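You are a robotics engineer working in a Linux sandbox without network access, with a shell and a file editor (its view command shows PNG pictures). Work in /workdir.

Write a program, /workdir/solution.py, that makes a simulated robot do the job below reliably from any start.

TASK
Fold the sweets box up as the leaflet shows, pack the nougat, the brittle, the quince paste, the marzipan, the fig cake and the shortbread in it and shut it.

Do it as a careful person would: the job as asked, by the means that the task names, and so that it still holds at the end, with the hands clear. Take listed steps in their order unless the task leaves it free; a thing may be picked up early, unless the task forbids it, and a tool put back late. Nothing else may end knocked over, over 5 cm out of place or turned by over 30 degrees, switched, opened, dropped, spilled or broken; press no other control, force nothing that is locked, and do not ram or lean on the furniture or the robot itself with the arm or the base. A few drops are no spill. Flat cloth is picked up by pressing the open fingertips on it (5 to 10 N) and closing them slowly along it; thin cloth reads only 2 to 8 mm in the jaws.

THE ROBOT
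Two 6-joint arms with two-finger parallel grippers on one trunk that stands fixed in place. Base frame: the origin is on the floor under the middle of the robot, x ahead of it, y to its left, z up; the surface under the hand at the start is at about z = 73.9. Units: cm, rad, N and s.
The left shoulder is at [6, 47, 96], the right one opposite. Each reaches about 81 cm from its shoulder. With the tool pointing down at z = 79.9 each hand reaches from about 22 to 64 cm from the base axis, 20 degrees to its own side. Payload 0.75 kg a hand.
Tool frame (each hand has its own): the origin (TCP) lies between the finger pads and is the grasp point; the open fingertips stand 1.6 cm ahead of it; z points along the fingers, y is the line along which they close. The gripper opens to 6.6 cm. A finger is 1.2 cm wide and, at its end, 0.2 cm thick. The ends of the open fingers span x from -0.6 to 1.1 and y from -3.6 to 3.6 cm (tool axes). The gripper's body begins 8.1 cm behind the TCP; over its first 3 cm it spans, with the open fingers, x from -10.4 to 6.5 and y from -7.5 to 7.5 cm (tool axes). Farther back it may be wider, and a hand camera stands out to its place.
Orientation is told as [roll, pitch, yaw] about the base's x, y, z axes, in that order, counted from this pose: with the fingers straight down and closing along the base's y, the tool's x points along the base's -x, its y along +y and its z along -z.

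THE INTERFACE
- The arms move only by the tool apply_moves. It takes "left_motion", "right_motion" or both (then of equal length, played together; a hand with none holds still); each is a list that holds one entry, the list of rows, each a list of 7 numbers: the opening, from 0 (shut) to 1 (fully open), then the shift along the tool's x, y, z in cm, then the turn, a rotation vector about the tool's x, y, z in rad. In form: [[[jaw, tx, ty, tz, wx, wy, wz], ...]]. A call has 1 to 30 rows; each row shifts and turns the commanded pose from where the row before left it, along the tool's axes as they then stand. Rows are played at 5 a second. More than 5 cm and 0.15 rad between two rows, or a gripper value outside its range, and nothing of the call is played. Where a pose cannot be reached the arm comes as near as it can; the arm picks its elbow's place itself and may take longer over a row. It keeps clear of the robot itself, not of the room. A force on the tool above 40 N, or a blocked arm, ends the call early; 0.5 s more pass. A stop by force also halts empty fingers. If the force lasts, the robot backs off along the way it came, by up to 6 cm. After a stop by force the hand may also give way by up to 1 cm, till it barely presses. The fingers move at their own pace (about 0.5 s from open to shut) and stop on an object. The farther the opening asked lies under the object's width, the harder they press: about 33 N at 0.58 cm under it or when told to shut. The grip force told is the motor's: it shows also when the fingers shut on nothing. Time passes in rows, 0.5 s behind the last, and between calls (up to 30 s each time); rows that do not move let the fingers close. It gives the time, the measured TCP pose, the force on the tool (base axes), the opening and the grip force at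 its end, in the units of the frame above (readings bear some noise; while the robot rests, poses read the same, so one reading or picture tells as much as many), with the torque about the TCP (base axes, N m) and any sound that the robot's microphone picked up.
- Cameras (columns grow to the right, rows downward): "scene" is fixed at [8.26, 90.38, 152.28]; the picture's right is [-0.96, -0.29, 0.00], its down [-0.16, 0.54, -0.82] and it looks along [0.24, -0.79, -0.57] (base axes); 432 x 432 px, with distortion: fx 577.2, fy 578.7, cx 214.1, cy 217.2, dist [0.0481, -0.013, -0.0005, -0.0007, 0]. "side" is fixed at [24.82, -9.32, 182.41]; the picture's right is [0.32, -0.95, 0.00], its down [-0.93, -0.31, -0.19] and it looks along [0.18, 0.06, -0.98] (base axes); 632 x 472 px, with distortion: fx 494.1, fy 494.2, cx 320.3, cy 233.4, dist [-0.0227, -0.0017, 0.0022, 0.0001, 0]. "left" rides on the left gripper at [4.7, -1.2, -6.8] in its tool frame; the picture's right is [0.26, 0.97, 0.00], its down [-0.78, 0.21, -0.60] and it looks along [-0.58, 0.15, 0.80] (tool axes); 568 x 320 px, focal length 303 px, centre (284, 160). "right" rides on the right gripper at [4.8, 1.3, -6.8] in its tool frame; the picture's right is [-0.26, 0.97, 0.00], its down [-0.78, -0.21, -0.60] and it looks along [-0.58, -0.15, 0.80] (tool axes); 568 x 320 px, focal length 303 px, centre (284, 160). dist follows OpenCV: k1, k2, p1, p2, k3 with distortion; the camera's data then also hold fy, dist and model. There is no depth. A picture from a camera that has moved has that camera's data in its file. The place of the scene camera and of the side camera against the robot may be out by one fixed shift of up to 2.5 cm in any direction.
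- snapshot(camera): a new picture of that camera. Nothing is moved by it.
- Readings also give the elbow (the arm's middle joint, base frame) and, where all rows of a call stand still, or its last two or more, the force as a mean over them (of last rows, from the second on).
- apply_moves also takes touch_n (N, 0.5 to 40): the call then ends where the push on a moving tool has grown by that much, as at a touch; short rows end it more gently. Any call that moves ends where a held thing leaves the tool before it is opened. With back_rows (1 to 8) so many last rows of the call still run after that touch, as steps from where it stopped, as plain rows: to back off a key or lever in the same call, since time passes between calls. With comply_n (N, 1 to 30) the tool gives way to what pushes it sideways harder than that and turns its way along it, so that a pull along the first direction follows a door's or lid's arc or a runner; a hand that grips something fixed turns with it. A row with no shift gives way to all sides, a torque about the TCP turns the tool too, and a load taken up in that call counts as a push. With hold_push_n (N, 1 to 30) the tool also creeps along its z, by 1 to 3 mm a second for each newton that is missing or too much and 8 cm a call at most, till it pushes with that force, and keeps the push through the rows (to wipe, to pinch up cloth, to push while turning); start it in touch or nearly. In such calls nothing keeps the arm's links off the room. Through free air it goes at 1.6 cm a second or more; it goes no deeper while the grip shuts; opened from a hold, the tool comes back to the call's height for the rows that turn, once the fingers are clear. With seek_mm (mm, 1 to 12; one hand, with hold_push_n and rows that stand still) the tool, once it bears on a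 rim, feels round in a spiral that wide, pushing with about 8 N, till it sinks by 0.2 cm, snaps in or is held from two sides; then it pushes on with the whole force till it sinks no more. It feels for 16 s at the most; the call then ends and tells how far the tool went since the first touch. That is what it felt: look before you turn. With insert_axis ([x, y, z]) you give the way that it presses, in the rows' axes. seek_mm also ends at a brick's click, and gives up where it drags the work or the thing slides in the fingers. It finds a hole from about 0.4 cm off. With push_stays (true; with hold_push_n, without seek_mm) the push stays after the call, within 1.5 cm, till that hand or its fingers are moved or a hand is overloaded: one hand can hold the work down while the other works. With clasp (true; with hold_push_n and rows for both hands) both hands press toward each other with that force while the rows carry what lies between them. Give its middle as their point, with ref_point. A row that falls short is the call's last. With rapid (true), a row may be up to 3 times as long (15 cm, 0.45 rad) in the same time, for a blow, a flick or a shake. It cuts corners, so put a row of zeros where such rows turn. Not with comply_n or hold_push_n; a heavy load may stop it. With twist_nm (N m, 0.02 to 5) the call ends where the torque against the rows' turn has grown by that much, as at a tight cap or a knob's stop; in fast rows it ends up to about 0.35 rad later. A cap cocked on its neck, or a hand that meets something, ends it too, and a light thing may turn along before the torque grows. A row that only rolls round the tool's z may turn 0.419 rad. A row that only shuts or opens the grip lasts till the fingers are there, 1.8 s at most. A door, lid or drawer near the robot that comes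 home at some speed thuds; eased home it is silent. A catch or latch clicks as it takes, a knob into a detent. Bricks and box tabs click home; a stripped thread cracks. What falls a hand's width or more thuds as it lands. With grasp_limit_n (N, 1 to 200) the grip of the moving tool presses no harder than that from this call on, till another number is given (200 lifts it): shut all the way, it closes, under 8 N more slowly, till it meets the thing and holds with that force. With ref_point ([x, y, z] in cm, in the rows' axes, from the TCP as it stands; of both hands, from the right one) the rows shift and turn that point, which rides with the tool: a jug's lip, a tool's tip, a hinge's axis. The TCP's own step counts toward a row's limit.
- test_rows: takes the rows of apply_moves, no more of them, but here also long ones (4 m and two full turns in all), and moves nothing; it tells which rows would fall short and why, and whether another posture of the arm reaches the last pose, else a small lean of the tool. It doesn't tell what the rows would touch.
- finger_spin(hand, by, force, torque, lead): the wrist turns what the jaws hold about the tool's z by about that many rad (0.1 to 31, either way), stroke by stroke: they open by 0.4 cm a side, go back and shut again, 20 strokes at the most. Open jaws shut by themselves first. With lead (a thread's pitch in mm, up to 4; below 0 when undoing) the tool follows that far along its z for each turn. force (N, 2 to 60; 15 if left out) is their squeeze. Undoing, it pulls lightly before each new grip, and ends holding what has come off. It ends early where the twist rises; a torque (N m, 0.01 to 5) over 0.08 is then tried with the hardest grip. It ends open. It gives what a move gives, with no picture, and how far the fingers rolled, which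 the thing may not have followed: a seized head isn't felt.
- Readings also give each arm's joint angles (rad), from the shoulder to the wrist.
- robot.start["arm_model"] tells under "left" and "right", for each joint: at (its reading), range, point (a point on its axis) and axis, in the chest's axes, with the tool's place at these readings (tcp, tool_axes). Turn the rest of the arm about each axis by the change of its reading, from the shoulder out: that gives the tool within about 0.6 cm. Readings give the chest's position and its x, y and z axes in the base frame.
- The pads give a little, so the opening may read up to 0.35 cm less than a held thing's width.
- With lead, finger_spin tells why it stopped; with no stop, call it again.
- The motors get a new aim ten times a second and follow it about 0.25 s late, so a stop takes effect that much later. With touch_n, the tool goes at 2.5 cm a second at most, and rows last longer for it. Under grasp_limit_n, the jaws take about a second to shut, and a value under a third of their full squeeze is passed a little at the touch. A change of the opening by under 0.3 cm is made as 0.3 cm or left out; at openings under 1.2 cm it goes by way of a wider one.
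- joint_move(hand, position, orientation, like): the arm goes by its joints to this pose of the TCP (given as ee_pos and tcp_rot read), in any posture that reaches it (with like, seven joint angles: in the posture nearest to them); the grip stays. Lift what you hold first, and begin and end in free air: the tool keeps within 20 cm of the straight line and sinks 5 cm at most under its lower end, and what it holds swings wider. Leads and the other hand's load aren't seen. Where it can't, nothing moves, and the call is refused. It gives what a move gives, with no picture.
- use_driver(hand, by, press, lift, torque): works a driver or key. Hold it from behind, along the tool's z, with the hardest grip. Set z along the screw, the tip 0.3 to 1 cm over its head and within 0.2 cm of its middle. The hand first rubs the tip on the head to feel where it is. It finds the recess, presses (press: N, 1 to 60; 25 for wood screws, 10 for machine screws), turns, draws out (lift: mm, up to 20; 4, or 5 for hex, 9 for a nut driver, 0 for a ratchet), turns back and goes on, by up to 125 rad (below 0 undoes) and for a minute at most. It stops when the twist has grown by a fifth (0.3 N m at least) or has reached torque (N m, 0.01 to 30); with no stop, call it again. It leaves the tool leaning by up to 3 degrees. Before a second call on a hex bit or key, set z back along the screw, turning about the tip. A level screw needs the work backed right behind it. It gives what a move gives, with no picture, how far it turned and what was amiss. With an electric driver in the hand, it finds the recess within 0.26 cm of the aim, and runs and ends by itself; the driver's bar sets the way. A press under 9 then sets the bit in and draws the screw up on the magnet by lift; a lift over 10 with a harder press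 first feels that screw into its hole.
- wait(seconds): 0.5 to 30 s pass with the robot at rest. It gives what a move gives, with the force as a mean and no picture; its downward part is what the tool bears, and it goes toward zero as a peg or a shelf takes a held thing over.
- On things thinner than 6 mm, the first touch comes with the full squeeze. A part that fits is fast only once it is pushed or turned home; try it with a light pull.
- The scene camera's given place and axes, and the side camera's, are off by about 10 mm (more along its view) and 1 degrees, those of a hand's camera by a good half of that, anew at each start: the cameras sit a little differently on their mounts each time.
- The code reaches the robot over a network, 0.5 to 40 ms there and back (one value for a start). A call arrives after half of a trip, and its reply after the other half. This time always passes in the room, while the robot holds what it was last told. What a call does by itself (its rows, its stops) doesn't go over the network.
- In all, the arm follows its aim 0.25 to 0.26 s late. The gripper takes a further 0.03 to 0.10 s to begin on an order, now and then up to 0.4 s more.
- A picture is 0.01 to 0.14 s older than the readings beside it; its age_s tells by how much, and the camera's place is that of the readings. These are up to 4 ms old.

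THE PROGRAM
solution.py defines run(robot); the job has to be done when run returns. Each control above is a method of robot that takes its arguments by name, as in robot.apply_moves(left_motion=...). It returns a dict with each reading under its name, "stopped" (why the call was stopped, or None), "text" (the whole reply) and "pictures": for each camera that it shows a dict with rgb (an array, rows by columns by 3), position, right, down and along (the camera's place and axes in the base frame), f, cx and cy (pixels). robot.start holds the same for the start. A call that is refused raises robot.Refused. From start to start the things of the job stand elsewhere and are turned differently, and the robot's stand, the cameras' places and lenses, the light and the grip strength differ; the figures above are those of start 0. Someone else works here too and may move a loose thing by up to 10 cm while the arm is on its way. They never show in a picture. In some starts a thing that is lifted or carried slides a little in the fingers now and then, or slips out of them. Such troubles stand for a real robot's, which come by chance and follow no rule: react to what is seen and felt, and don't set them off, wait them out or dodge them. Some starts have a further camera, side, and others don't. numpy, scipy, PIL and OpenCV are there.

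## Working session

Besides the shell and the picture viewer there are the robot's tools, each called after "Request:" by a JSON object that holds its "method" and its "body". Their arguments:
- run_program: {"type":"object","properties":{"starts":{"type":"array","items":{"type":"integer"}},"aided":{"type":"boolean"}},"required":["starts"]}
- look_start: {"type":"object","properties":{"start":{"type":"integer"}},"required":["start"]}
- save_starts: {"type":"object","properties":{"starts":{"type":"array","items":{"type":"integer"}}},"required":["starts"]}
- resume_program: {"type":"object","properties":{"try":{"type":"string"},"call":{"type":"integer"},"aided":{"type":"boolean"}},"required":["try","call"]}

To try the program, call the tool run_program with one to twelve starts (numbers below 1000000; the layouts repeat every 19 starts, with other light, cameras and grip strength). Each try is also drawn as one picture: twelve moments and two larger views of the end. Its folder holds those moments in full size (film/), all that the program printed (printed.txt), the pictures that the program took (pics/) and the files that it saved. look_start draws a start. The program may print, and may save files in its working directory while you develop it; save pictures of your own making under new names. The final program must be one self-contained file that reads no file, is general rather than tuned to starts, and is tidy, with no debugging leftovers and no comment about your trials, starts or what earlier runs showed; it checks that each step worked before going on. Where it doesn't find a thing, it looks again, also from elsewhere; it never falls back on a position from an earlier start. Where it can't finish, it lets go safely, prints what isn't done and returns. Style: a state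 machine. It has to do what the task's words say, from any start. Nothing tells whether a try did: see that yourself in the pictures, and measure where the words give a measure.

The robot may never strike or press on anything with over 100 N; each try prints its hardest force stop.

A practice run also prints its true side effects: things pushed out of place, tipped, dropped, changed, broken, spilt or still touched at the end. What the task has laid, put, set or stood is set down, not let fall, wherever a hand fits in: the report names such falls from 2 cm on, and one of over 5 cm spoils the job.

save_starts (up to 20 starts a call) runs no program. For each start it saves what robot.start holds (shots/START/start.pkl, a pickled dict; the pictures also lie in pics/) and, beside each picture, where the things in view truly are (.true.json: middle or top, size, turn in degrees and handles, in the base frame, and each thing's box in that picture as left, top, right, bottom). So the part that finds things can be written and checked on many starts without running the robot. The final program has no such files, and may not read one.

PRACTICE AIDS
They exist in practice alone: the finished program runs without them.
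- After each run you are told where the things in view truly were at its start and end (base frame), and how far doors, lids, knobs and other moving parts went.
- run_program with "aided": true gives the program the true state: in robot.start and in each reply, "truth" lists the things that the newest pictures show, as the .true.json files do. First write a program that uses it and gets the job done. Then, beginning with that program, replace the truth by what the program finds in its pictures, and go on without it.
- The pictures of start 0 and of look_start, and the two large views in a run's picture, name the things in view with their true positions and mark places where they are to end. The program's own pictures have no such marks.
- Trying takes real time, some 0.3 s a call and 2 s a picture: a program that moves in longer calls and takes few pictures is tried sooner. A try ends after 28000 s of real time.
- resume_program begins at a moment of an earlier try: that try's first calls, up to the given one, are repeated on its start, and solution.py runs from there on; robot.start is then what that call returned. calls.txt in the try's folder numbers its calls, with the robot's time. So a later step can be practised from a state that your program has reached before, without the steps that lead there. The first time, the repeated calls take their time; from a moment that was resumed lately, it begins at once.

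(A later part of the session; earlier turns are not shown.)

```bash
cd /workdir; cat dev/job.py
```

```text
from m import *
SH=np.eye(6)[1]; O=np.zeros(3)
def loc(b,p): return (b.B.T@(p-b.c)).round(1)
def yawof(B): return deg(np.arctan2(B[1,0],B[0,0]))
def park(h):
    h.rise(14); s=1 if h.h=='left' else -1; h.jump(A([33,s*(22 if s>0 else 48),TZ+18]),R0)
class Blade:
    def __init__(s,h,P,lam=50):
        s.h=h; s.P=unit(P); s.n=s.P*cs(lam)[0]+UP*cs(lam)[1]; s.z=0
        s.R=min((lean(s.P,lam,s.n*sg) for sg in (1,-1)),key=lambda R:R[0,0])
    def at(s,t,f=O,**k):
        r=-3.47*s.n; return dict(p=A(t,float)-r,R=s.R,f=f,m=np.cross(r,f)/100,**k)
    def tip(s): p,R=s.h.pose(); return p-3.47*R[:,1]*np.sign(R[:,1]@s.n)
    def near(s,t,z=1.5):
        h=s.h
        if norm(lg(h.R.T@s.R))>.6 or norm(s.tip()-t)>12: h.hover(s.at(t),6.6,z=9)
        h.path([s.at(t+z*UP,jaw=6.6)]); h.trim()
    def land(s,t,down=2):
        s.h.path([s.at(t,n=2),s.at(t,-down*UP,n=2)]); s.z=s.tip()[2]-TZ
def place(b,goal,yaw,P=12):
    L,R=b.L,b.R; K=Blade(L,Rz(rad(25))@[0,-1,0],40); y0=yawof(b.B); G=A([*goal,TZ]); pl,pr=A([0,12.6,.3]),A([0,-22,.3])
    pos=lambda t,q:b.c+t*(G-b.c)+Rz(rad(y0+t*(yaw-y0)))@q
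    RR=lean([1,0,0],0,[0,1,0]); L.hover(K.at(pos(0,pl)),6.6); R.hover(dict(p=pos(0,pr),R=RR),0)
    b.both([K.at(pos(0,pl)+2*UP)],[dict(p=pos(0,pr)+2*UP)]); L.trim(); R.trim()
    n=int(max(norm(pos(1,q)-pos(0,q)) for q in (pl,pr))/1.5)+2
    def way(q,mk):
        fr=.42*P*unit(pos(1,q)-pos(0,q))
        return [mk(pos(0,q),0*UP,n=2),mk(pos(0,q),-P*UP,n=2)]+[mk(pos(t,q),fr-P*UP) for t in np.arange(n+1)/n]+[mk(pos(1,q),fr-P*UP,n=2),mk(pos(1,q),-P*UP),mk(pos(1,q),0*UP,n=2),mk(pos(1,q)+9*UP,0*UP)]
    b.both(way(pl,K.at),way(pr,lambda p,f,**k:dict(p=p,f=f,**k))); L.go(p=L.p+[0,10,2]); b.snap('scene'); b.snap('right'); print('place',b.state())
def press(h,p,P,**k):
    h.path([dict(p=p,n=2,**k),dict(f=-.5*P*UP,n=2)]); h.path([dict(f=-np.clip(1.5*P+4-h.force()[2],.5*P,1.4*P)*UP,n=2)])
def pin(b,u,v,P=15,tilt=20):
    h=b.R; R=lean(b.B[:,1],tilt,b.B[:,0]); R=min((R,R@Rz(np.pi)),key=lambda R:abs(h.posture(b.W(u,v,.3),R)[0][5])); p=b.W(u,v,.3+.5*cs(tilt)[1])
    h.hover(dict(p=p,R=R),6.6); h.go(p=p+4*UP); h.trim(); press(h,p,P)
def stop(b,K,E):
    d=K.P; K.near(E-d); K.land(E-d,3); K.h.path([K.at(E+.2*d,-4*UP+2*d,n=3)])
def flift(b,K,E,w,nm,N=6,top=32,down=2):
    h=K.h; d=K.P; K.near(E-1.2*d); K.land(E-1.2*d,down)
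    h.path([K.at(E+.2*d,-down*UP+2*d,n=3),K.at(E+.2*d,-down*UP+4*d,n=2)]); T=K.tip(); T-=d*max(0,(T-E)@d-.4)
    h.path([K.at(T,-down*UP+N*d,n=2)]+[K.at(T+w*(1-cs(a)[0])*d+w*cs(a)[1]*UP,N*(1-a/120)*(d*cs(a)[0]-UP*cs(a)[1])) for a in np.linspace(0,top,7)]+[{}])
    t=K.tip()-T; a=b.ang(nm,h.h); p=K.tip()
    h.path([K.at(p-.5*d,n=3),K.at(E-1.5*d+(p[2]-TZ)*UP,n=2)]); r=b.ang(nm,h.h)
    print(nm,'T',round((T-E)@d,2),round(T[2]-TZ,2),'tip',round(t@d,2),round(t[2],2),'a',a,'rest',r); return r
class Fold:
    def __init__(s,b,name,H,D,w,h=None,tau=0):
        s.b=b; s.h=h or b.R; s.name=name; s.Hl,s.Dl=H,D; s.w=w; s.tau=tau; s.set(b.c,b.B)
        s.sg=1; s.sg=1 if abs(s.h.posture(**s.at(90,2))[0][5])<np.pi/2 else -1
    def set(s,c,B): s.H=c+B@A([*s.Hl,.15]); s.D=B@A([*s.Dl,0]); return s
    def at(s,a,r,side=0,off=O,**k):
        w=-s.D*cs(a)[0]+UP*cs(a)[1]; n=s.D*cs(a)[1]+UP*cs(a)[0]
        return dict(p=s.H+r*w+side*n+off,R=frame(-w,n*s.sg)@rv([0,rad(s.tau)*s.sg,0]),**k)
def erect(b,F,P=10):
    h=F.h; I=.7*F.D+.15*UP; out=[]; at=lambda rho,o,**k:F.at(90+rho,0,-o/2-.08,I,jaw=o,**k); w=at(0,6.6)
    h.hover(w,6.6); h.go(p=w['p']+4*UP); h.trim(); press(h,w['p'],P)
    h.path([at(0,5.8),at(0,5.1),at(6,5.1),at(12,4.8),at(18,4.8),at(24,4.5),{}],grasp_limit_n=200); out.append((h.opening(),b.ang(F.name),round(h.force()[2])))
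    h.path([at(24,o) for o in (4,3.5,3,2.5,2,1.5)]+[dict(f=O,n=2),F.at(110,2.6,n=3)]); out.append((h.opening(),b.ang(F.name)))
    print('erect',*out)
def roll(b,F,top=147,hold=10,r=2.6,end=88):
    h=F.h; out=[]; ax=np.cross(UP,F.D)
    h.path([F.at(110,r,jaw=0,n=3)]); out.append((h.opening(),b.ang(F.name)))
    rr=h.path([F.at(a,r,f=-2*UP,m=ax*.4) for a in np.linspace(115,top,7)]); out.append((h.opening(),b.ang(F.name),round(h.force()[2]),rr['stopped']))
    b.last=b.r.wait(seconds=hold); out.append(b.ang(F.name))
    h.path([F.at(a,r,f=O) for a in np.linspace(top-7,end,8)]); out.append(b.ang(F.name)); print('roll',F.name,*out,b.state())
def release(b,h,jaw=4,z=9):
    for i in range(3):
        if not h.path([dict(jaw=jaw,n=3),dict(p=h.p+max(0,TZ+z-h.p[2])*UP)])['stopped']: break
def carry(b,F,goal,yaw,r=2.6):
    c0,y0=b.c.copy(),yawof(b.B); G=A([*goal,TZ]); n=int(norm(G-c0)/1.5+abs(yaw-y0)/4)+2
    F.h.path([F.set(c0+t*(G-c0),Rz(rad(y0+t*(yaw-y0)))).at(88,r,off=.4*UP) for t in np.arange(n+1)/n]); F.h.trim(1); b.snap(F.h.h); print('carry',b.state())
def prop_ear(b,sd):
    nm=('right','left')[sd>0]+' back ear'; V=b.B[:,1]; KL=Blade(b.L,-V,48); stop(b,KL,b.W(sd*13,15.77,0)); K=Blade(b.R,V,22)
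    for i in range(3):
        if flift(b,K,b.W(sd*12.5,-15.45,0),5.6,nm)>4: break
    else: raise Unreach('ear')
    z=K.z; K=Blade(b.R,V,42); W=lambda v,h:b.W(sd*12.8,v,z+h); K.near(W(-16.5,0)); K.land(W(-16.5,0),1)
    b.R.path([K.at(W(-14.5,.1),1.5*V,n=2),K.at(W(-12.2,.3),V,n=3),K.at(W(-12.2,.5))]); E=KL.tip()
    b.both([KL.at(E+1.2*V,-UP,n=2),{}],[{},K.at(W(-11.8,2.8),n=3)]); b.snap('left'); print('prop',b.truth['sweets box']['foot_top_z'],b.state())
    b.L.path([KL.at(E-3.4*V,-UP-V,n=4)]); b.R.path([K.at(W(-13,.5),n=2),K.at(W(-17.5,.7),n=3),K.at(W(-18,6))]); return KL
def sweep(b,K,sd,top=60):
    h=b.L; V=b.B[:,1]; nm=('right','left')[sd>0]+' side'; U=sd*13.6; out=[]; pin(b,sd*2.5,4); b.snap('left'); c,B=b.c+K.z*UP,b.B; W=lambda *p:c+B@p; out.append(loc(b,K.tip()))
    h.path([K.at(W(U,v,0),-d*UP-f*V) for v,f,d in ((11,1,2),(10,3,2),(8.8,4,0))],step=1); out.append((loc(b,K.tip()),b.ang(nm,'left')))
    for rng in ((10,40),(50,top)):
        h.path([K.at(W(sd*(10.15+3.6*cs(a)[0]+.5*cs(a)[1]),8.6,3.6*cs(a)[1]-.6*cs(a)[0]),-2*V+min(7,.2*a)*(UP*cs(a)[0]-.6*sd*B[:,0]*cs(a)[1]),dq=-.01*SH) for a in np.arange(rng[0],rng[1]+1,10)]); out.append((loc(b,K.tip()),h.force().round(),b.ang(nm,'left')))
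    h.path([K.at(W(sd*15.5,9,1.5),n=4),K.at(W(sd*15.5,18,5)),K.at(W(sd*14,24,10))]); a=b.ang(nm,'left'); print(nm,*out,'->',a,b.state()); b.R.rise(9); b.snap('right'); return a
def wall(b,sd): return Fold(b,('right','left')[sd>0]+' side',(sd*10.15,-3),(-sd,0),4.9)
def prop_wall(b,F,K,E,lift=6):
    d=K.P; K.near(E-1.5*d); K.land(E-1.5*d,1); F.h.path([F.at(88,2.6,off=lift*UP,n=4)]); b.snap('left'); print('lifted',b.truth['sweets box'],b.state())
    K.h.path([K.at(E+3.2*d+K.z*UP,d-UP,n=4)]); F.h.path([F.at(88,2.6,off=.5*UP,n=4)]); release(b,F.h); b.snap('right')
def raise_ear(b,sd):
    nm=('right','left')[sd>0]+' back ear'; V=b.B[:,1]; KL=Blade(b.L,-V,48); stop(b,KL,b.W(sd*13,15.77,0)); K=Blade(b.R,V,22)
    for i in range(3):
        if flift(b,K,b.W(sd*12.5,-15.45,0),5.6,nm)>4: break
    else: raise Unreach('ear')
    W=lambda v,h:b.W(sd*12.5,v,K.z+h)
    b.R.path([K.at(W(-16.7,.1),n=3),K.at(W(-16.7,0),-UP,n=2),K.at(W(-14.5,.1),1.5*V,n=2),K.at(W(-12.2,.6),2*V,n=2),K.at(W(-10.9,2.6),3*V,n=3),K.at(W(-10,3.5),3*V,n=2),{}]); a=b.ang(nm)
    b.both([KL.at(KL.tip()+2*V+UP,n=2),KL.at(KL.tip()+8*V+9*UP)],[K.at(W(-15,4)),K.at(W(-17,7))]); r=b.ang(nm); print('scoop',a,r,b.state()); return r
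def spanner(b,sd,eps,top=60,hold=2):
    h=b.R; U,V=b.B[:,0],b.B[:,1]; H=b.W(sd*10.15,0,.15); nm=('right','left')[sd>0]+' side'; out=[]
    def at(a,e,s,sg,**k):
        Q=rv(-sd*V*rad(a)); d=-V*cs(e)[0]+UP*cs(e)[1]
        return dict(p=H+Q@(sd*2.5*U-9.85*V+s*d),R=Q@frame(-d,sg*U),**k)
    e=min(eps+10,75); sg=1 if at(0,e,1,1)['R'][2,0]>0 else -1; e1=max((80,85,90,95,100),key=lambda x:h.margin([at(a,x,1,sg) for a in range(0,top+1,10)])-.002*x)
    h.path([at(0,e,7.5,sg,jaw=6.6),at(0,e,4,sg)]); h.trim(); h.path([at(0,e,1.1,sg,n=2),dict(jaw=0,n=3)]); out.append((h.opening(),b.ang(nm),b.state()))
    ax=-sd*V; h.path([at(0,e1,1.1,sg)]+[at(a,e1,1.1,sg,f=-2*UP,m=ax*.3*a/top) for a in np.linspace(7,top,8)]+[dict(n=5*hold)]); out.append((h.opening(),b.ang(nm),b.state()))
    h.path([at(a,e1,1.1,sg,f=O) for a in np.linspace(top-7,22,5)]); out.append(b.ang(nm))
    for i in range(2): h.path([dict(jaw=6.6,n=2),at(22,e1-10,7,sg)])
    r=b.ang(nm); print('spanner',e1,*out,r,b.state()); return r
def lpin(b,u,v,P=8,lam=42):
    K=Blade(b.L,-b.B[:,1],lam); t=b.W(u,v,.3); K.near(t,2.5); b.L.path([K.at(t,n=2),K.at(t,-P*UP,n=3)]); return K
def unpin(b):
    b.L.path([dict(f=O,n=2),dict(p=b.L.p+[0,6,9])])
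class Ear:
    def __init__(s,b,sd,fb):
        s.b=b; s.sd=sd; s.fb=fb; s.U,s.V=b.B[:,0],b.B[:,1]; s.H=b.W(sd*10.15,fb*9.85,.15); s.sg=1
        s.side=('right','left')[sd>0]+' side'; s.name=('right ','left ')[sd>0]+('back','front')[fb>0]+' ear'
    def at(s,a,e,r,d,tau=None,twist=0,**k):
        w=s.sd*s.U*cs(a)[0]+UP*cs(a)[1]; n=-s.sd*s.U*cs(a)[1]+UP*cs(a)[0]; E=s.fb*s.V*cs(e)[0]+n*cs(e)[1]; N=n*cs(e+twist)[0]-s.fb*s.V*cs(e+twist)[1]
        if tau is None: tau=deg(np.arctan2(E[2],w[2]))
        return dict(p=s.H+r*w+d*E,R=frame(-w*cs(tau)[0]-E*cs(tau)[1],s.sg*N),**k)
    def choose(s,h,way):
        m=[]
        for s.sg in (1,-1): m.append(h.margin(way()))
        s.sg=(1,-1)[int(np.argmax(m))]; dbg('margins',m)
def overfold(b,sd,a0,e0,top=142,hold=8):
    h=b.R; E=Ear(b,sd,-1); out=[]; t0=deg(np.arctan2(cs(a0)[0]*cs(e0)[1],cs(a0)[1])); r,d=1.4,3.0; ax=-sd*E.V
    flat=lambda:[E.at(a0+t*(88-a0),e0*(1-t),r,d,t0*(1-t),twist=-12*t) for t in np.arange(1,5)/4]
    over=lambda:[E.at(a,0,r,d,0,twist=-12*(a<115),f=-(2+6*(a-90)/50)*UP,m=ax*.4*(a-70)/70) for a in np.linspace(97,top,7)]
    turn=lambda:[E.at(88,e,2.4,3.6,0) for e in np.linspace(20,160,8)]
    E.choose(h,lambda:[E.at(a0,e0,r,d)]+flat()+over()+turn())
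    w=E.at(a0,e0,r,d); back=lambda x,**k:dict(p=w['p']-x*w['R'][:,2],R=w['R'],**k)
    h.rise(11,jaw=3.5); h.jump(**back(8)); h.path([back(5)]); h.trim(); h.path([back(0,n=3),dict(jaw=0,n=3)],grasp_limit_n=200); out.append((h.opening(),b.ang(E.name),b.ang(E.side)))
    h.path(flat()); out.append((h.opening(),b.ang(E.name),b.ang(E.side)))
    rr=h.path(over()); out.append((h.opening(),b.ang(E.name),b.ang(E.side),round(h.force()[2]),rr['stopped']))
    b.last=b.r.wait(seconds=hold)
    h.path([E.at(a,0,r,d,0,f=O) for a in np.linspace(top-7,88,8)]); h.path([dict(jaw=1.5)]); h.path([E.at(88,0,2.4,3.6,0,jaw=1.5),dict(jaw=0,n=2)]); out.append((h.opening(),b.ang(E.name),b.ang(E.side)))
    h.path(turn()+[dict(n=5)]); out.append((h.opening(),b.ang(E.name),b.ang(E.side)))
    h.path([E.at(88,e,2.4,3.6,0) for e in np.linspace(150,85,4)]); release(b,h,2.5); b.snap('right'); print('overfold',*out,b.state())
def turn_ear(b,sd,fb,a0,e0=0):
    h=b.R; E=Ear(b,sd,fb); out=[]
    turn=lambda:[E.at(a0,e,2.4,3.6,0) for e in np.linspace(e0,160,9)]
    E.choose(h,turn); h.rise(11,jaw=3.5); h.jump(**E.at(a0,e0,10,3.6,0)); h.path([E.at(a0,e0,7,3.6,0)]); h.trim(); h.path([E.at(a0,e0,2.4,3.6,0,n=3),dict(jaw=0,n=3)],grasp_limit_n=200); out.append((h.opening(),b.ang(E.name)))
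    h.path(turn()+[dict(n=5)]); out.append((h.opening(),b.ang(E.name),b.ang(E.side)))
    h.path([E.at(a0,e,2.4,3.6,0) for e in np.linspace(150,85,4)]); release(b,h,2.5); b.snap('right'); print('turn',*out,b.state())
def lift_ear(b,sd,pin,N=6,top=32,lam=12):
    h=b.R; nm=('right','left')[sd>0]+' back ear'; V=b.B[:,1]; K=Blade(h,V,lam); w=5.6
    for i in range(3):
        E=b.W(sd*12.7,-15.45,0); d=unit((pin-E)*[1,1,0]); d=d/(d@V)
        K.near(E-.65*V); K.land(E-.65*V,1); z=(K.z+.05)*UP
        h.path([K.at(E-.65*V+z),K.at(E+.5*V+z,n=3),K.at(E+.5*V+z,2*d,n=2)]); T=K.tip()
        h.path([K.at(T,N*d,n=2)]+[K.at(T+w*(1-cs(a)[0])*V+w*cs(a)[1]*UP,N*(1-a/120)*(d*cs(a)[0]-UP*cs(a)[1])) for a in np.linspace(0,top,7)]+[{}])
        t=K.tip()-T; a=b.ang(nm); p=K.tip()
        h.path([K.at(p-.5*V,n=3),K.at(E-1.5*V+(p[2]-TZ)*UP,n=2)]); r=b.ang(nm)
        print(nm,'T',round((T-E)@V,2),round(K.z,2),round(T[2]-TZ,2),'tip',round(t@V,2),round(t[2],2),'a',a,'rest',r)
        if r>6: break
    else: raise Unreach('ear')
    K=Blade(h,V,22); W=lambda v,z:b.W(sd*12.7,v,z)
    h.path([K.at(W(-16.7,.8),n=3),K.at(W(-16.6,.45),n=2)]); h.trim(1); h.path([K.at(W(-14.8,.45),n=2),K.at(W(-12.2,1.3),V,n=2),K.at(W(-10.9,3),1.5*V,n=3),K.at(W(-9.6,3.5),1.5*V,n=2),{}]); a=b.ang(nm)
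    h.path([K.at(W(-15,4)),K.at(W(-17,7))]); r=b.ang(nm); print('scoop',a,r,b.state())
    if r<35: raise Unreach('scoop')
    return r
def erect2(b,F,P=9):
    h=F.h; I=.7*F.D+.15*UP; out=[]; at=lambda rho,o,**k:F.at(90+rho,0,-o/2-.08,I,jaw=o,**k); w=at(0,6.6)
    h.hover(w,6.6); h.go(p=w['p']+4*UP); h.trim(); press(h,w['p'],P)
    h.path([at(0,5.8),at(0,5.1),at(6,5.1),at(12,4.8),at(18,4.8),at(24,4.5)]+[at(24-3*i,o) for i,o in enumerate((4,3.5,3,2.5,2))]+[dict(f=O,n=2),F.at(96,1.2,n=2),dict(jaw=0,n=10)],grasp_limit_n=200); out.append((h.opening(),b.ang(F.name)))
    release(b,h,5); r=b.ang(F.name); print('erect',*out,r,b.state()); return r
def move(b,sd,goal,yaw,a=82):
    F=wall(b,sd); h=b.R; h.hover(F.at(a,2),4); h.path([F.at(a,7)]); h.trim(); h.path([F.at(a,2,n=3),dict(jaw=0,n=3)]); carry(b,F,goal,yaw,2); release(b,h); b.snap('right')
def chain(f,S,s):
    e=lambda a:A(cs(a)); return A([10.15,.15])+4.9*e(f)+.6*e(f+S/2)+s*e(f+S)-.15*e(f+S+90),e(f+S+90)
def rpin(b,u,v,P=14,tilt=28):
    h=b.R; R=lean(b.B[:,1],tilt,b.B[:,0]); R=R if R[:,0]@b.B[:,1]>0 else R@Rz(np.pi); p=b.W(u,v,.3+.5*cs(tilt)[1])
    h.hover(dict(p=p,R=R),0,12); h.go(p=p+4*UP); h.trim(); press(h,p,P)
def enter(b,sd,goal,yaw,u=-3):
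    F=Fold(b,'',(sd*10.15,1),(-sd,0),4.9); h=b.R; h.hover(F.at(85,2),4); h.path([F.at(85,7)]); h.trim(); h.path([F.at(85,2,n=3),dict(jaw=0,n=3)]); carry(b,F,goal,yaw,2)
    V=b.B[:,1]; K=Blade(b.L,-V,48); K.near(b.W(u,23.5,0),3); h.path([F.at(88,2,off=5.5*UP,n=4)]); b.snap('left'); print('lifted',[(n,b.seen[n]['centre']) for n in ('sweets box','inner wall') if n in b.seen])
    b.L.path([K.at(b.W(u,22,1.6)),K.at(b.W(u,18,1.6),n=3)]); h.path([F.at(88,2,off=1*UP,n=4)]); release(b,h); b.snap('right'); print('enter',b.state()); return K
def curl(b,K,u=-3):
    h=b.L; V=b.B[:,1]; way=[]
    for f in (15,25,35,45,55,65,73,73,73):
        (v,z),(nv,nz)=chain(f,12,3.0); way.append(K.at(b.W(u,v,z),(2+f/60)*(nv*V+nz*UP)))
    h.path(way); b.snap('left'); print('curl',loc(b,K.tip()),h.force().round(),b.state())
    h.path([K.at(b.W(u,16,7),n=3),K.at(b.W(u,21,7),n=2),K.at(b.W(u,27,13))]); b.snap('left'); print('curl',b.state())
def crease(b,f0,goal,yaw,top=146,low=14):
    h=b.R; c,B=b.c.copy(),b.B.copy(); sg=1
    def at(fw,psi,s=1.4,pose=None,**k):
        c_,B_=pose or (c,B); V=B_[:,1]; (v,z),_=chain(fw,psi-fw,s); d=V*cs(psi)[0]+UP*cs(psi)[1]; n=-V*cs(psi)[1]+UP*cs(psi)[0]
        return dict(p=c_+B_@[0,v,z]+.15*n,R=frame(-d,sg*n),**k)
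    U=B[:,0]; rollw=lambda:[at(f0,a,m=U*.25,f=-3*UP) for a in np.linspace(70,top,10)]+[at(f,top,m=U*.35,f=-9*UP) for f in np.linspace(f0,low,3)]
    m=[]
    for sg in (1,-1): m.append(h.margin([at(f0,62)]+rollw()))
    sg=(1,-1)[int(np.argmax(m))]; dbg('margins',m)
    w=at(f0,f0+2); R=at(f0,62)['R']; h.rise(14,jaw=4.5); h.jump(w['p']-6.5*R[:,2],R); h.trim(); h.path([dict(p=w['p'],n=3),dict(jaw=0,n=4)],grasp_limit_n=200); b.snap('right'); print('grip',h.opening(),b.state())
    h.path(rollw()+[dict(n=20)]); b.snap('right'); print('rolled',h.opening(),h.force().round(),b.state())
    h.path([at(f,a,f=O) for f,a in zip(np.linspace(low,30,6),np.linspace(top-5,100,6))]); y0=yawof(B); G=A([*goal,TZ]); b.snap('right'); print('back',b.state())
    h.path([at(30,100,pose=(c+t*(G-c),Rz(rad(y0+t*(yaw-y0))))) for t in np.arange(1,9)/8]); h.trim(1); release(b,h,3,12); b.snap('right'); print('creased',b.state())
def fork(b,u=-3):
    h=b.L; V=b.B[:,1]; c,B=b.c.copy(),b.B.copy()
    def at(v,z,lam,o,fv=0,fz=0,**k):
        K=Blade(h,-V,lam); f=fv*V+fz*UP; r=o/2*K.n
        return dict(p=c+B@[u,v,z]-r,R=K.R,jaw=o,f=f,m=np.cross(r,f)/100,**k)
    h.path([at(19,10,35,4.8),at(18,6.8,35,4.8)]); h.trim()
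    for way in ([at(13,7,35,4.8,n=3),at(10.5,7.2,35,4.8,-2,-1,n=2),at(9.3,7,35,4.8,-2,-2,n=2)],[at(7.4,6.6,32,4.6,-4,-3,n=3)],[at(7,5.5,25,4.5,-3,-5,n=3)],[at(7.1,3.8,12,3.9,0,-7,n=3)],[at(7.4,2,2,3.3,0,-7,n=3)],[at(7.9,1.3,0,2.7,0,-3,n=2),at(8.6,1.2,0,1.9,0,-1,n=2),at(9.4,1.2,0,.9,0,-1,n=2),dict(jaw=0,n=5)]):
        r=h.path(way,grasp_limit_n=200); b.snap('left'); b.snap('right'); print('fork',loc(b,h.pose()[0]),h.force().round(),h.opening(),b.last['left_finger_force'],b.state(),r['stopped'],[l for l in r['text'].split('\n') if 'sound' in l or 'click' in l])
    b.snap('scene'); release(b,h,4,10); b.snap('left'); print('released',b.state())
def sounds(r): return [l for l in r['text'].split('\n') if not l.startswith(('left','right','chest','time_s')) and 'so far' not in l]
def fork(b,u=-3):
    h=b.L; V=b.B[:,1]; c,B=b.c.copy(),b.B.copy()
    def at(v,z,lam,o,fv=0,fz=0,**k):
        K=Blade(h,-V,lam); f=fv*V+fz*UP; r=(o/2+.1)*K.n
        return dict(p=c+B@[u,v,z]+r,R=K.R,jaw=o,f=f,m=np.cross(r,fz*UP)/100-np.cross(r,fv*V)/100,ramp=1,**k)
    h.path([at(19,9,44,6.6),at(18,3.4,44,6.6)]); h.trim()
    for way in ([at(13,3.4,44,6.6,n=3),at(10.8,4,44,6.6,-4,n=4)],[at(10.7,4,44,4.2,-3,-1,n=4)],[at(10.6,3.9,22,3.7,0,-8,n=4)],[at(10.5,3.2,8,3.6,1,-12,n=4)],[at(10.5,1,0,3.5,1,-12,n=4)],[at(10.5,1,0,2,0,-5,n=3),at(10.4,1,0,.9,0,-2,n=3),dict(jaw=0,n=5)]):
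        r=h.path(way,grasp_limit_n=200); b.snap('left'); b.snap('right'); print('fork',loc(b,h.pose()[0]),h.force().round(),h.opening(),b.last['left_finger_force'],b.state(),r['stopped'],sounds(r))
    b.snap('scene'); release(b,h,4,10); b.snap('left'); print('released',b.state())
class Blade(Blade):
    def __init__(s,h,P,lam=50,o=6.6): super().__init__(h,P,lam); s.o=o; s.r=o/2+.17
    def at(s,t,f=O,**k):
        r=-s.r*s.n; return dict(p=A(t,float)-r,R=s.R,f=f,m=np.cross(r,f)/100,**k)
    def tip(s): p,R=s.h.pose(); return p-s.r*R[:,1]*np.sign(R[:,1]@s.n)
    def near(s,t,z=1.5):
        h=s.h
        if norm(lg(h.R.T@s.R))>.6 or norm(s.tip()-t)>12: h.hover(s.at(t),s.o,z=9)
        h.path([s.at(t+z*UP,jaw=s.o)]); h.trim()
def lpin(b,u,v,P=12,lam=42):
    K=Blade(b.L,-b.B[:,1],lam,0); t=b.W(u,v,.3); K.near(t,2.5); b.L.path([K.at(t,n=2),K.at(t,-P*UP,n=3)]); return t
def overfold(b,sd,a0,e0,top=140,hold=5):
    h=b.R; E=Ear(b,sd,-1); out=[]; t0=deg(np.arctan2(cs(a0)[0]*cs(e0)[1],cs(a0)[1])); r,d=1.4,3.0; ax=-sd*E.V
    see=lambda t:out.append((t,h.opening(),round(h.force()[2]),b.ang(E.name),b.ang(E.side)))
    flat=lambda:[E.at(a0+t*(88-a0),e0*(1-t),r,d,t0*(1-t),twist=-12*t) for t in np.arange(1,5)/4]
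    over=lambda r,d,top:[E.at(a,0,r,d,0,twist=-12*(a<115),f=-(2+6*(a-90)/50)*UP,m=ax*.4*(a-70)/70) for a in np.linspace(97,top,6)]
    turn=lambda:[E.at(90,e,2.4,3.6,0) for e in np.linspace(20,160,8)]
    E.choose(h,lambda:[E.at(a0,e0,r,d)]+flat()+over(r,d,top)+turn())
    w=E.at(a0,e0,r,d); back=lambda x,**k:dict(p=w['p']-x*w['R'][:,2],R=w['R'],**k)
    h.rise(11,jaw=3.5); h.jump(**back(8)); h.path([back(5)]); h.trim(); h.path([back(0,n=3),dict(jaw=0,n=3)],grasp_limit_n=200); see('grip')
    h.path(flat()+over(r,d,top-6)); see('over')
    h.path([E.at(a,0,r,d,0,f=O) for a in np.linspace(top-14,80,6)]); h.path([dict(jaw=1.5)]); h.path([E.at(80,0,3.1,2.4,0,jaw=1.5,n=2),dict(jaw=0,n=2)]); see('regrip')
    h.path(over(3.1,2.4,top)); see('over'); R=h.R
    h.path([dict(E.at(a,0,3.1,2.4,0),R=R,f=-F*UP) for a,F in ((150,12),(158,16),(165,20),(165,20))]); see('press')
    b.last=b.r.wait(seconds=hold); see('held')
    h.path([dict(E.at(148,0,3.1,2.4,0),R=R,f=-5*UP,n=2)]+[E.at(a,0,3.1,2.4,0,f=O) for a in np.linspace(top-7,90,7)]); see('back'); h.path([dict(jaw=2)]); h.path([E.at(90,0,2.4,3.6,0,jaw=2,n=2),dict(jaw=0,n=2)]); see('regrip')
    h.path(turn()+[dict(n=5)]); see('turn')
    h.path([E.at(90,e,2.4,3.6,0) for e in np.linspace(150,85,4)]); release(b,h,2.5); b.snap('right'); print('overfold',*out,b.state())
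def side(b,sd):
    nm=('right','left')[sd>0]; t=lpin(b,sd*7,18.5); e=lift_ear(b,sd,t); a=spanner(b,sd,e); overfold(b,sd,a,b.ang(nm+' back ear')); turn_ear(b,sd,1,b.ang(nm+' side')); unpin(b)
def fork(b,u=-3):
    h=b.L; V=b.B[:,1]; c,B=b.c.copy(),b.B.copy()
    def at(v,z,lam,o,fv=0,fz=0,**k):
        K=Blade(h,-V,lam); f=fv*V+fz*UP; r=(o/2+.1)*K.n
        return dict(p=c+B@[u,v,z]+r,R=K.R,jaw=o,f=f,m=np.cross(r,fz*UP)/100-np.cross(r,fv*V)/100,ramp=1,**k)
    def tips():
        p,R=h.pose(); n=R[:,1]*np.sign(-R[:,1]@V)*(h.opening()/2+.1); return (B.T@(p+n-c))[1:],(B.T@(p-n-c))[1:]
    def run(way):
        r=h.path(way,grasp_limit_n=200); b.snap('left'); b.snap('scene'); t=b.truth
        print('up,low',*A(tips()).round(1),h.force().round()[1:],h.opening(),b.last['left_finger_force'],*[''.join(w[0] for w in n.split())+f"={t[n]['now']:.0f}"+'?'*(b.when[n]<b.last['time_s']-.3) for n in ('front wall','wall top','inner wall','right side','left side','right front ear','left front ear')],[s[:60] for s in sounds(r)])
    h.path([at(19,9,44,6.6),at(18,3.4,44,6.6)]); h.trim()
    run([at(13,3.4,44,6.6,n=3),at(10.6,4,44,6.6,-4,n=4)]); run([at(10.6,4,44,4.2,-3,-1,n=4)]); run([at(10.7,4.4,20,3.7,-1,-5,n=4)])
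    lam=20
    for P in (9,12,15,15,18,18,18,18):
        up,low=tips(); z=up[1]; slope=deg(np.arcsin(np.clip((5.8-z)/3,0,.9))); o=max(2.6,.6+3.1*cs(slope)[0]); lam=max(lam-5,3)
        run([at(10.7,max(1,z-.3-o*cs(lam)[1]),lam,o,0,-P,n=3)])
        if z<1.8: break
    if tips()[0][1]<2.5:
        run([at(10.5,1,0,2,0,-5,n=3)]); run([at(10.4,1,0,.9,0,-2,n=3),dict(jaw=0,n=5)])
    b.snap('scene'); release(b,h,4,10); b.snap('left'); print('released',b.state())
def fstate(b,r=None):
    b.snap('left'); b.snap('right'); t=b.truth
    print(*[f"{h.h[0]} {loc(b,h.pose()[0])} {h.force().round()}" for h in (b.L,b.R)],b.L.opening(),*[''.join(w[0] for w in n.split())+f"={t[n]['now']:.0f}"+'?'*(b.when[n]<b.last['time_s']-.3) for n in ('front wall','wall top','inner wall','right side','left side','right front ear','left front ear') if n in t],[s[:80] for s in sounds(r)] if r else '')
def thumb(b,u=6,v=11.2,lam=58):
    h=b.R; V=b.B[:,1]; K=Blade(h,V,lam,0); t=b.W(u,v,5.2)
    K.R=max((K.R,K.R@Rz(np.pi)),key=lambda R:h.margin([dict(p=t,R=R)])-R[0,0]*.2); dbg('x',K.R[:,0])
    h.jump(**K.at(t+4*UP-3*V)); h.path([K.at(t+1.8*UP)]); h.trim(); fstate(b,h.path([K.at(t,n=3),K.at(t,-4*UP,n=2)]))
    for P in (12,20,27): fstate(b,h.path([K.at(t,-P*UP,n=3)]))
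    return K,t
```

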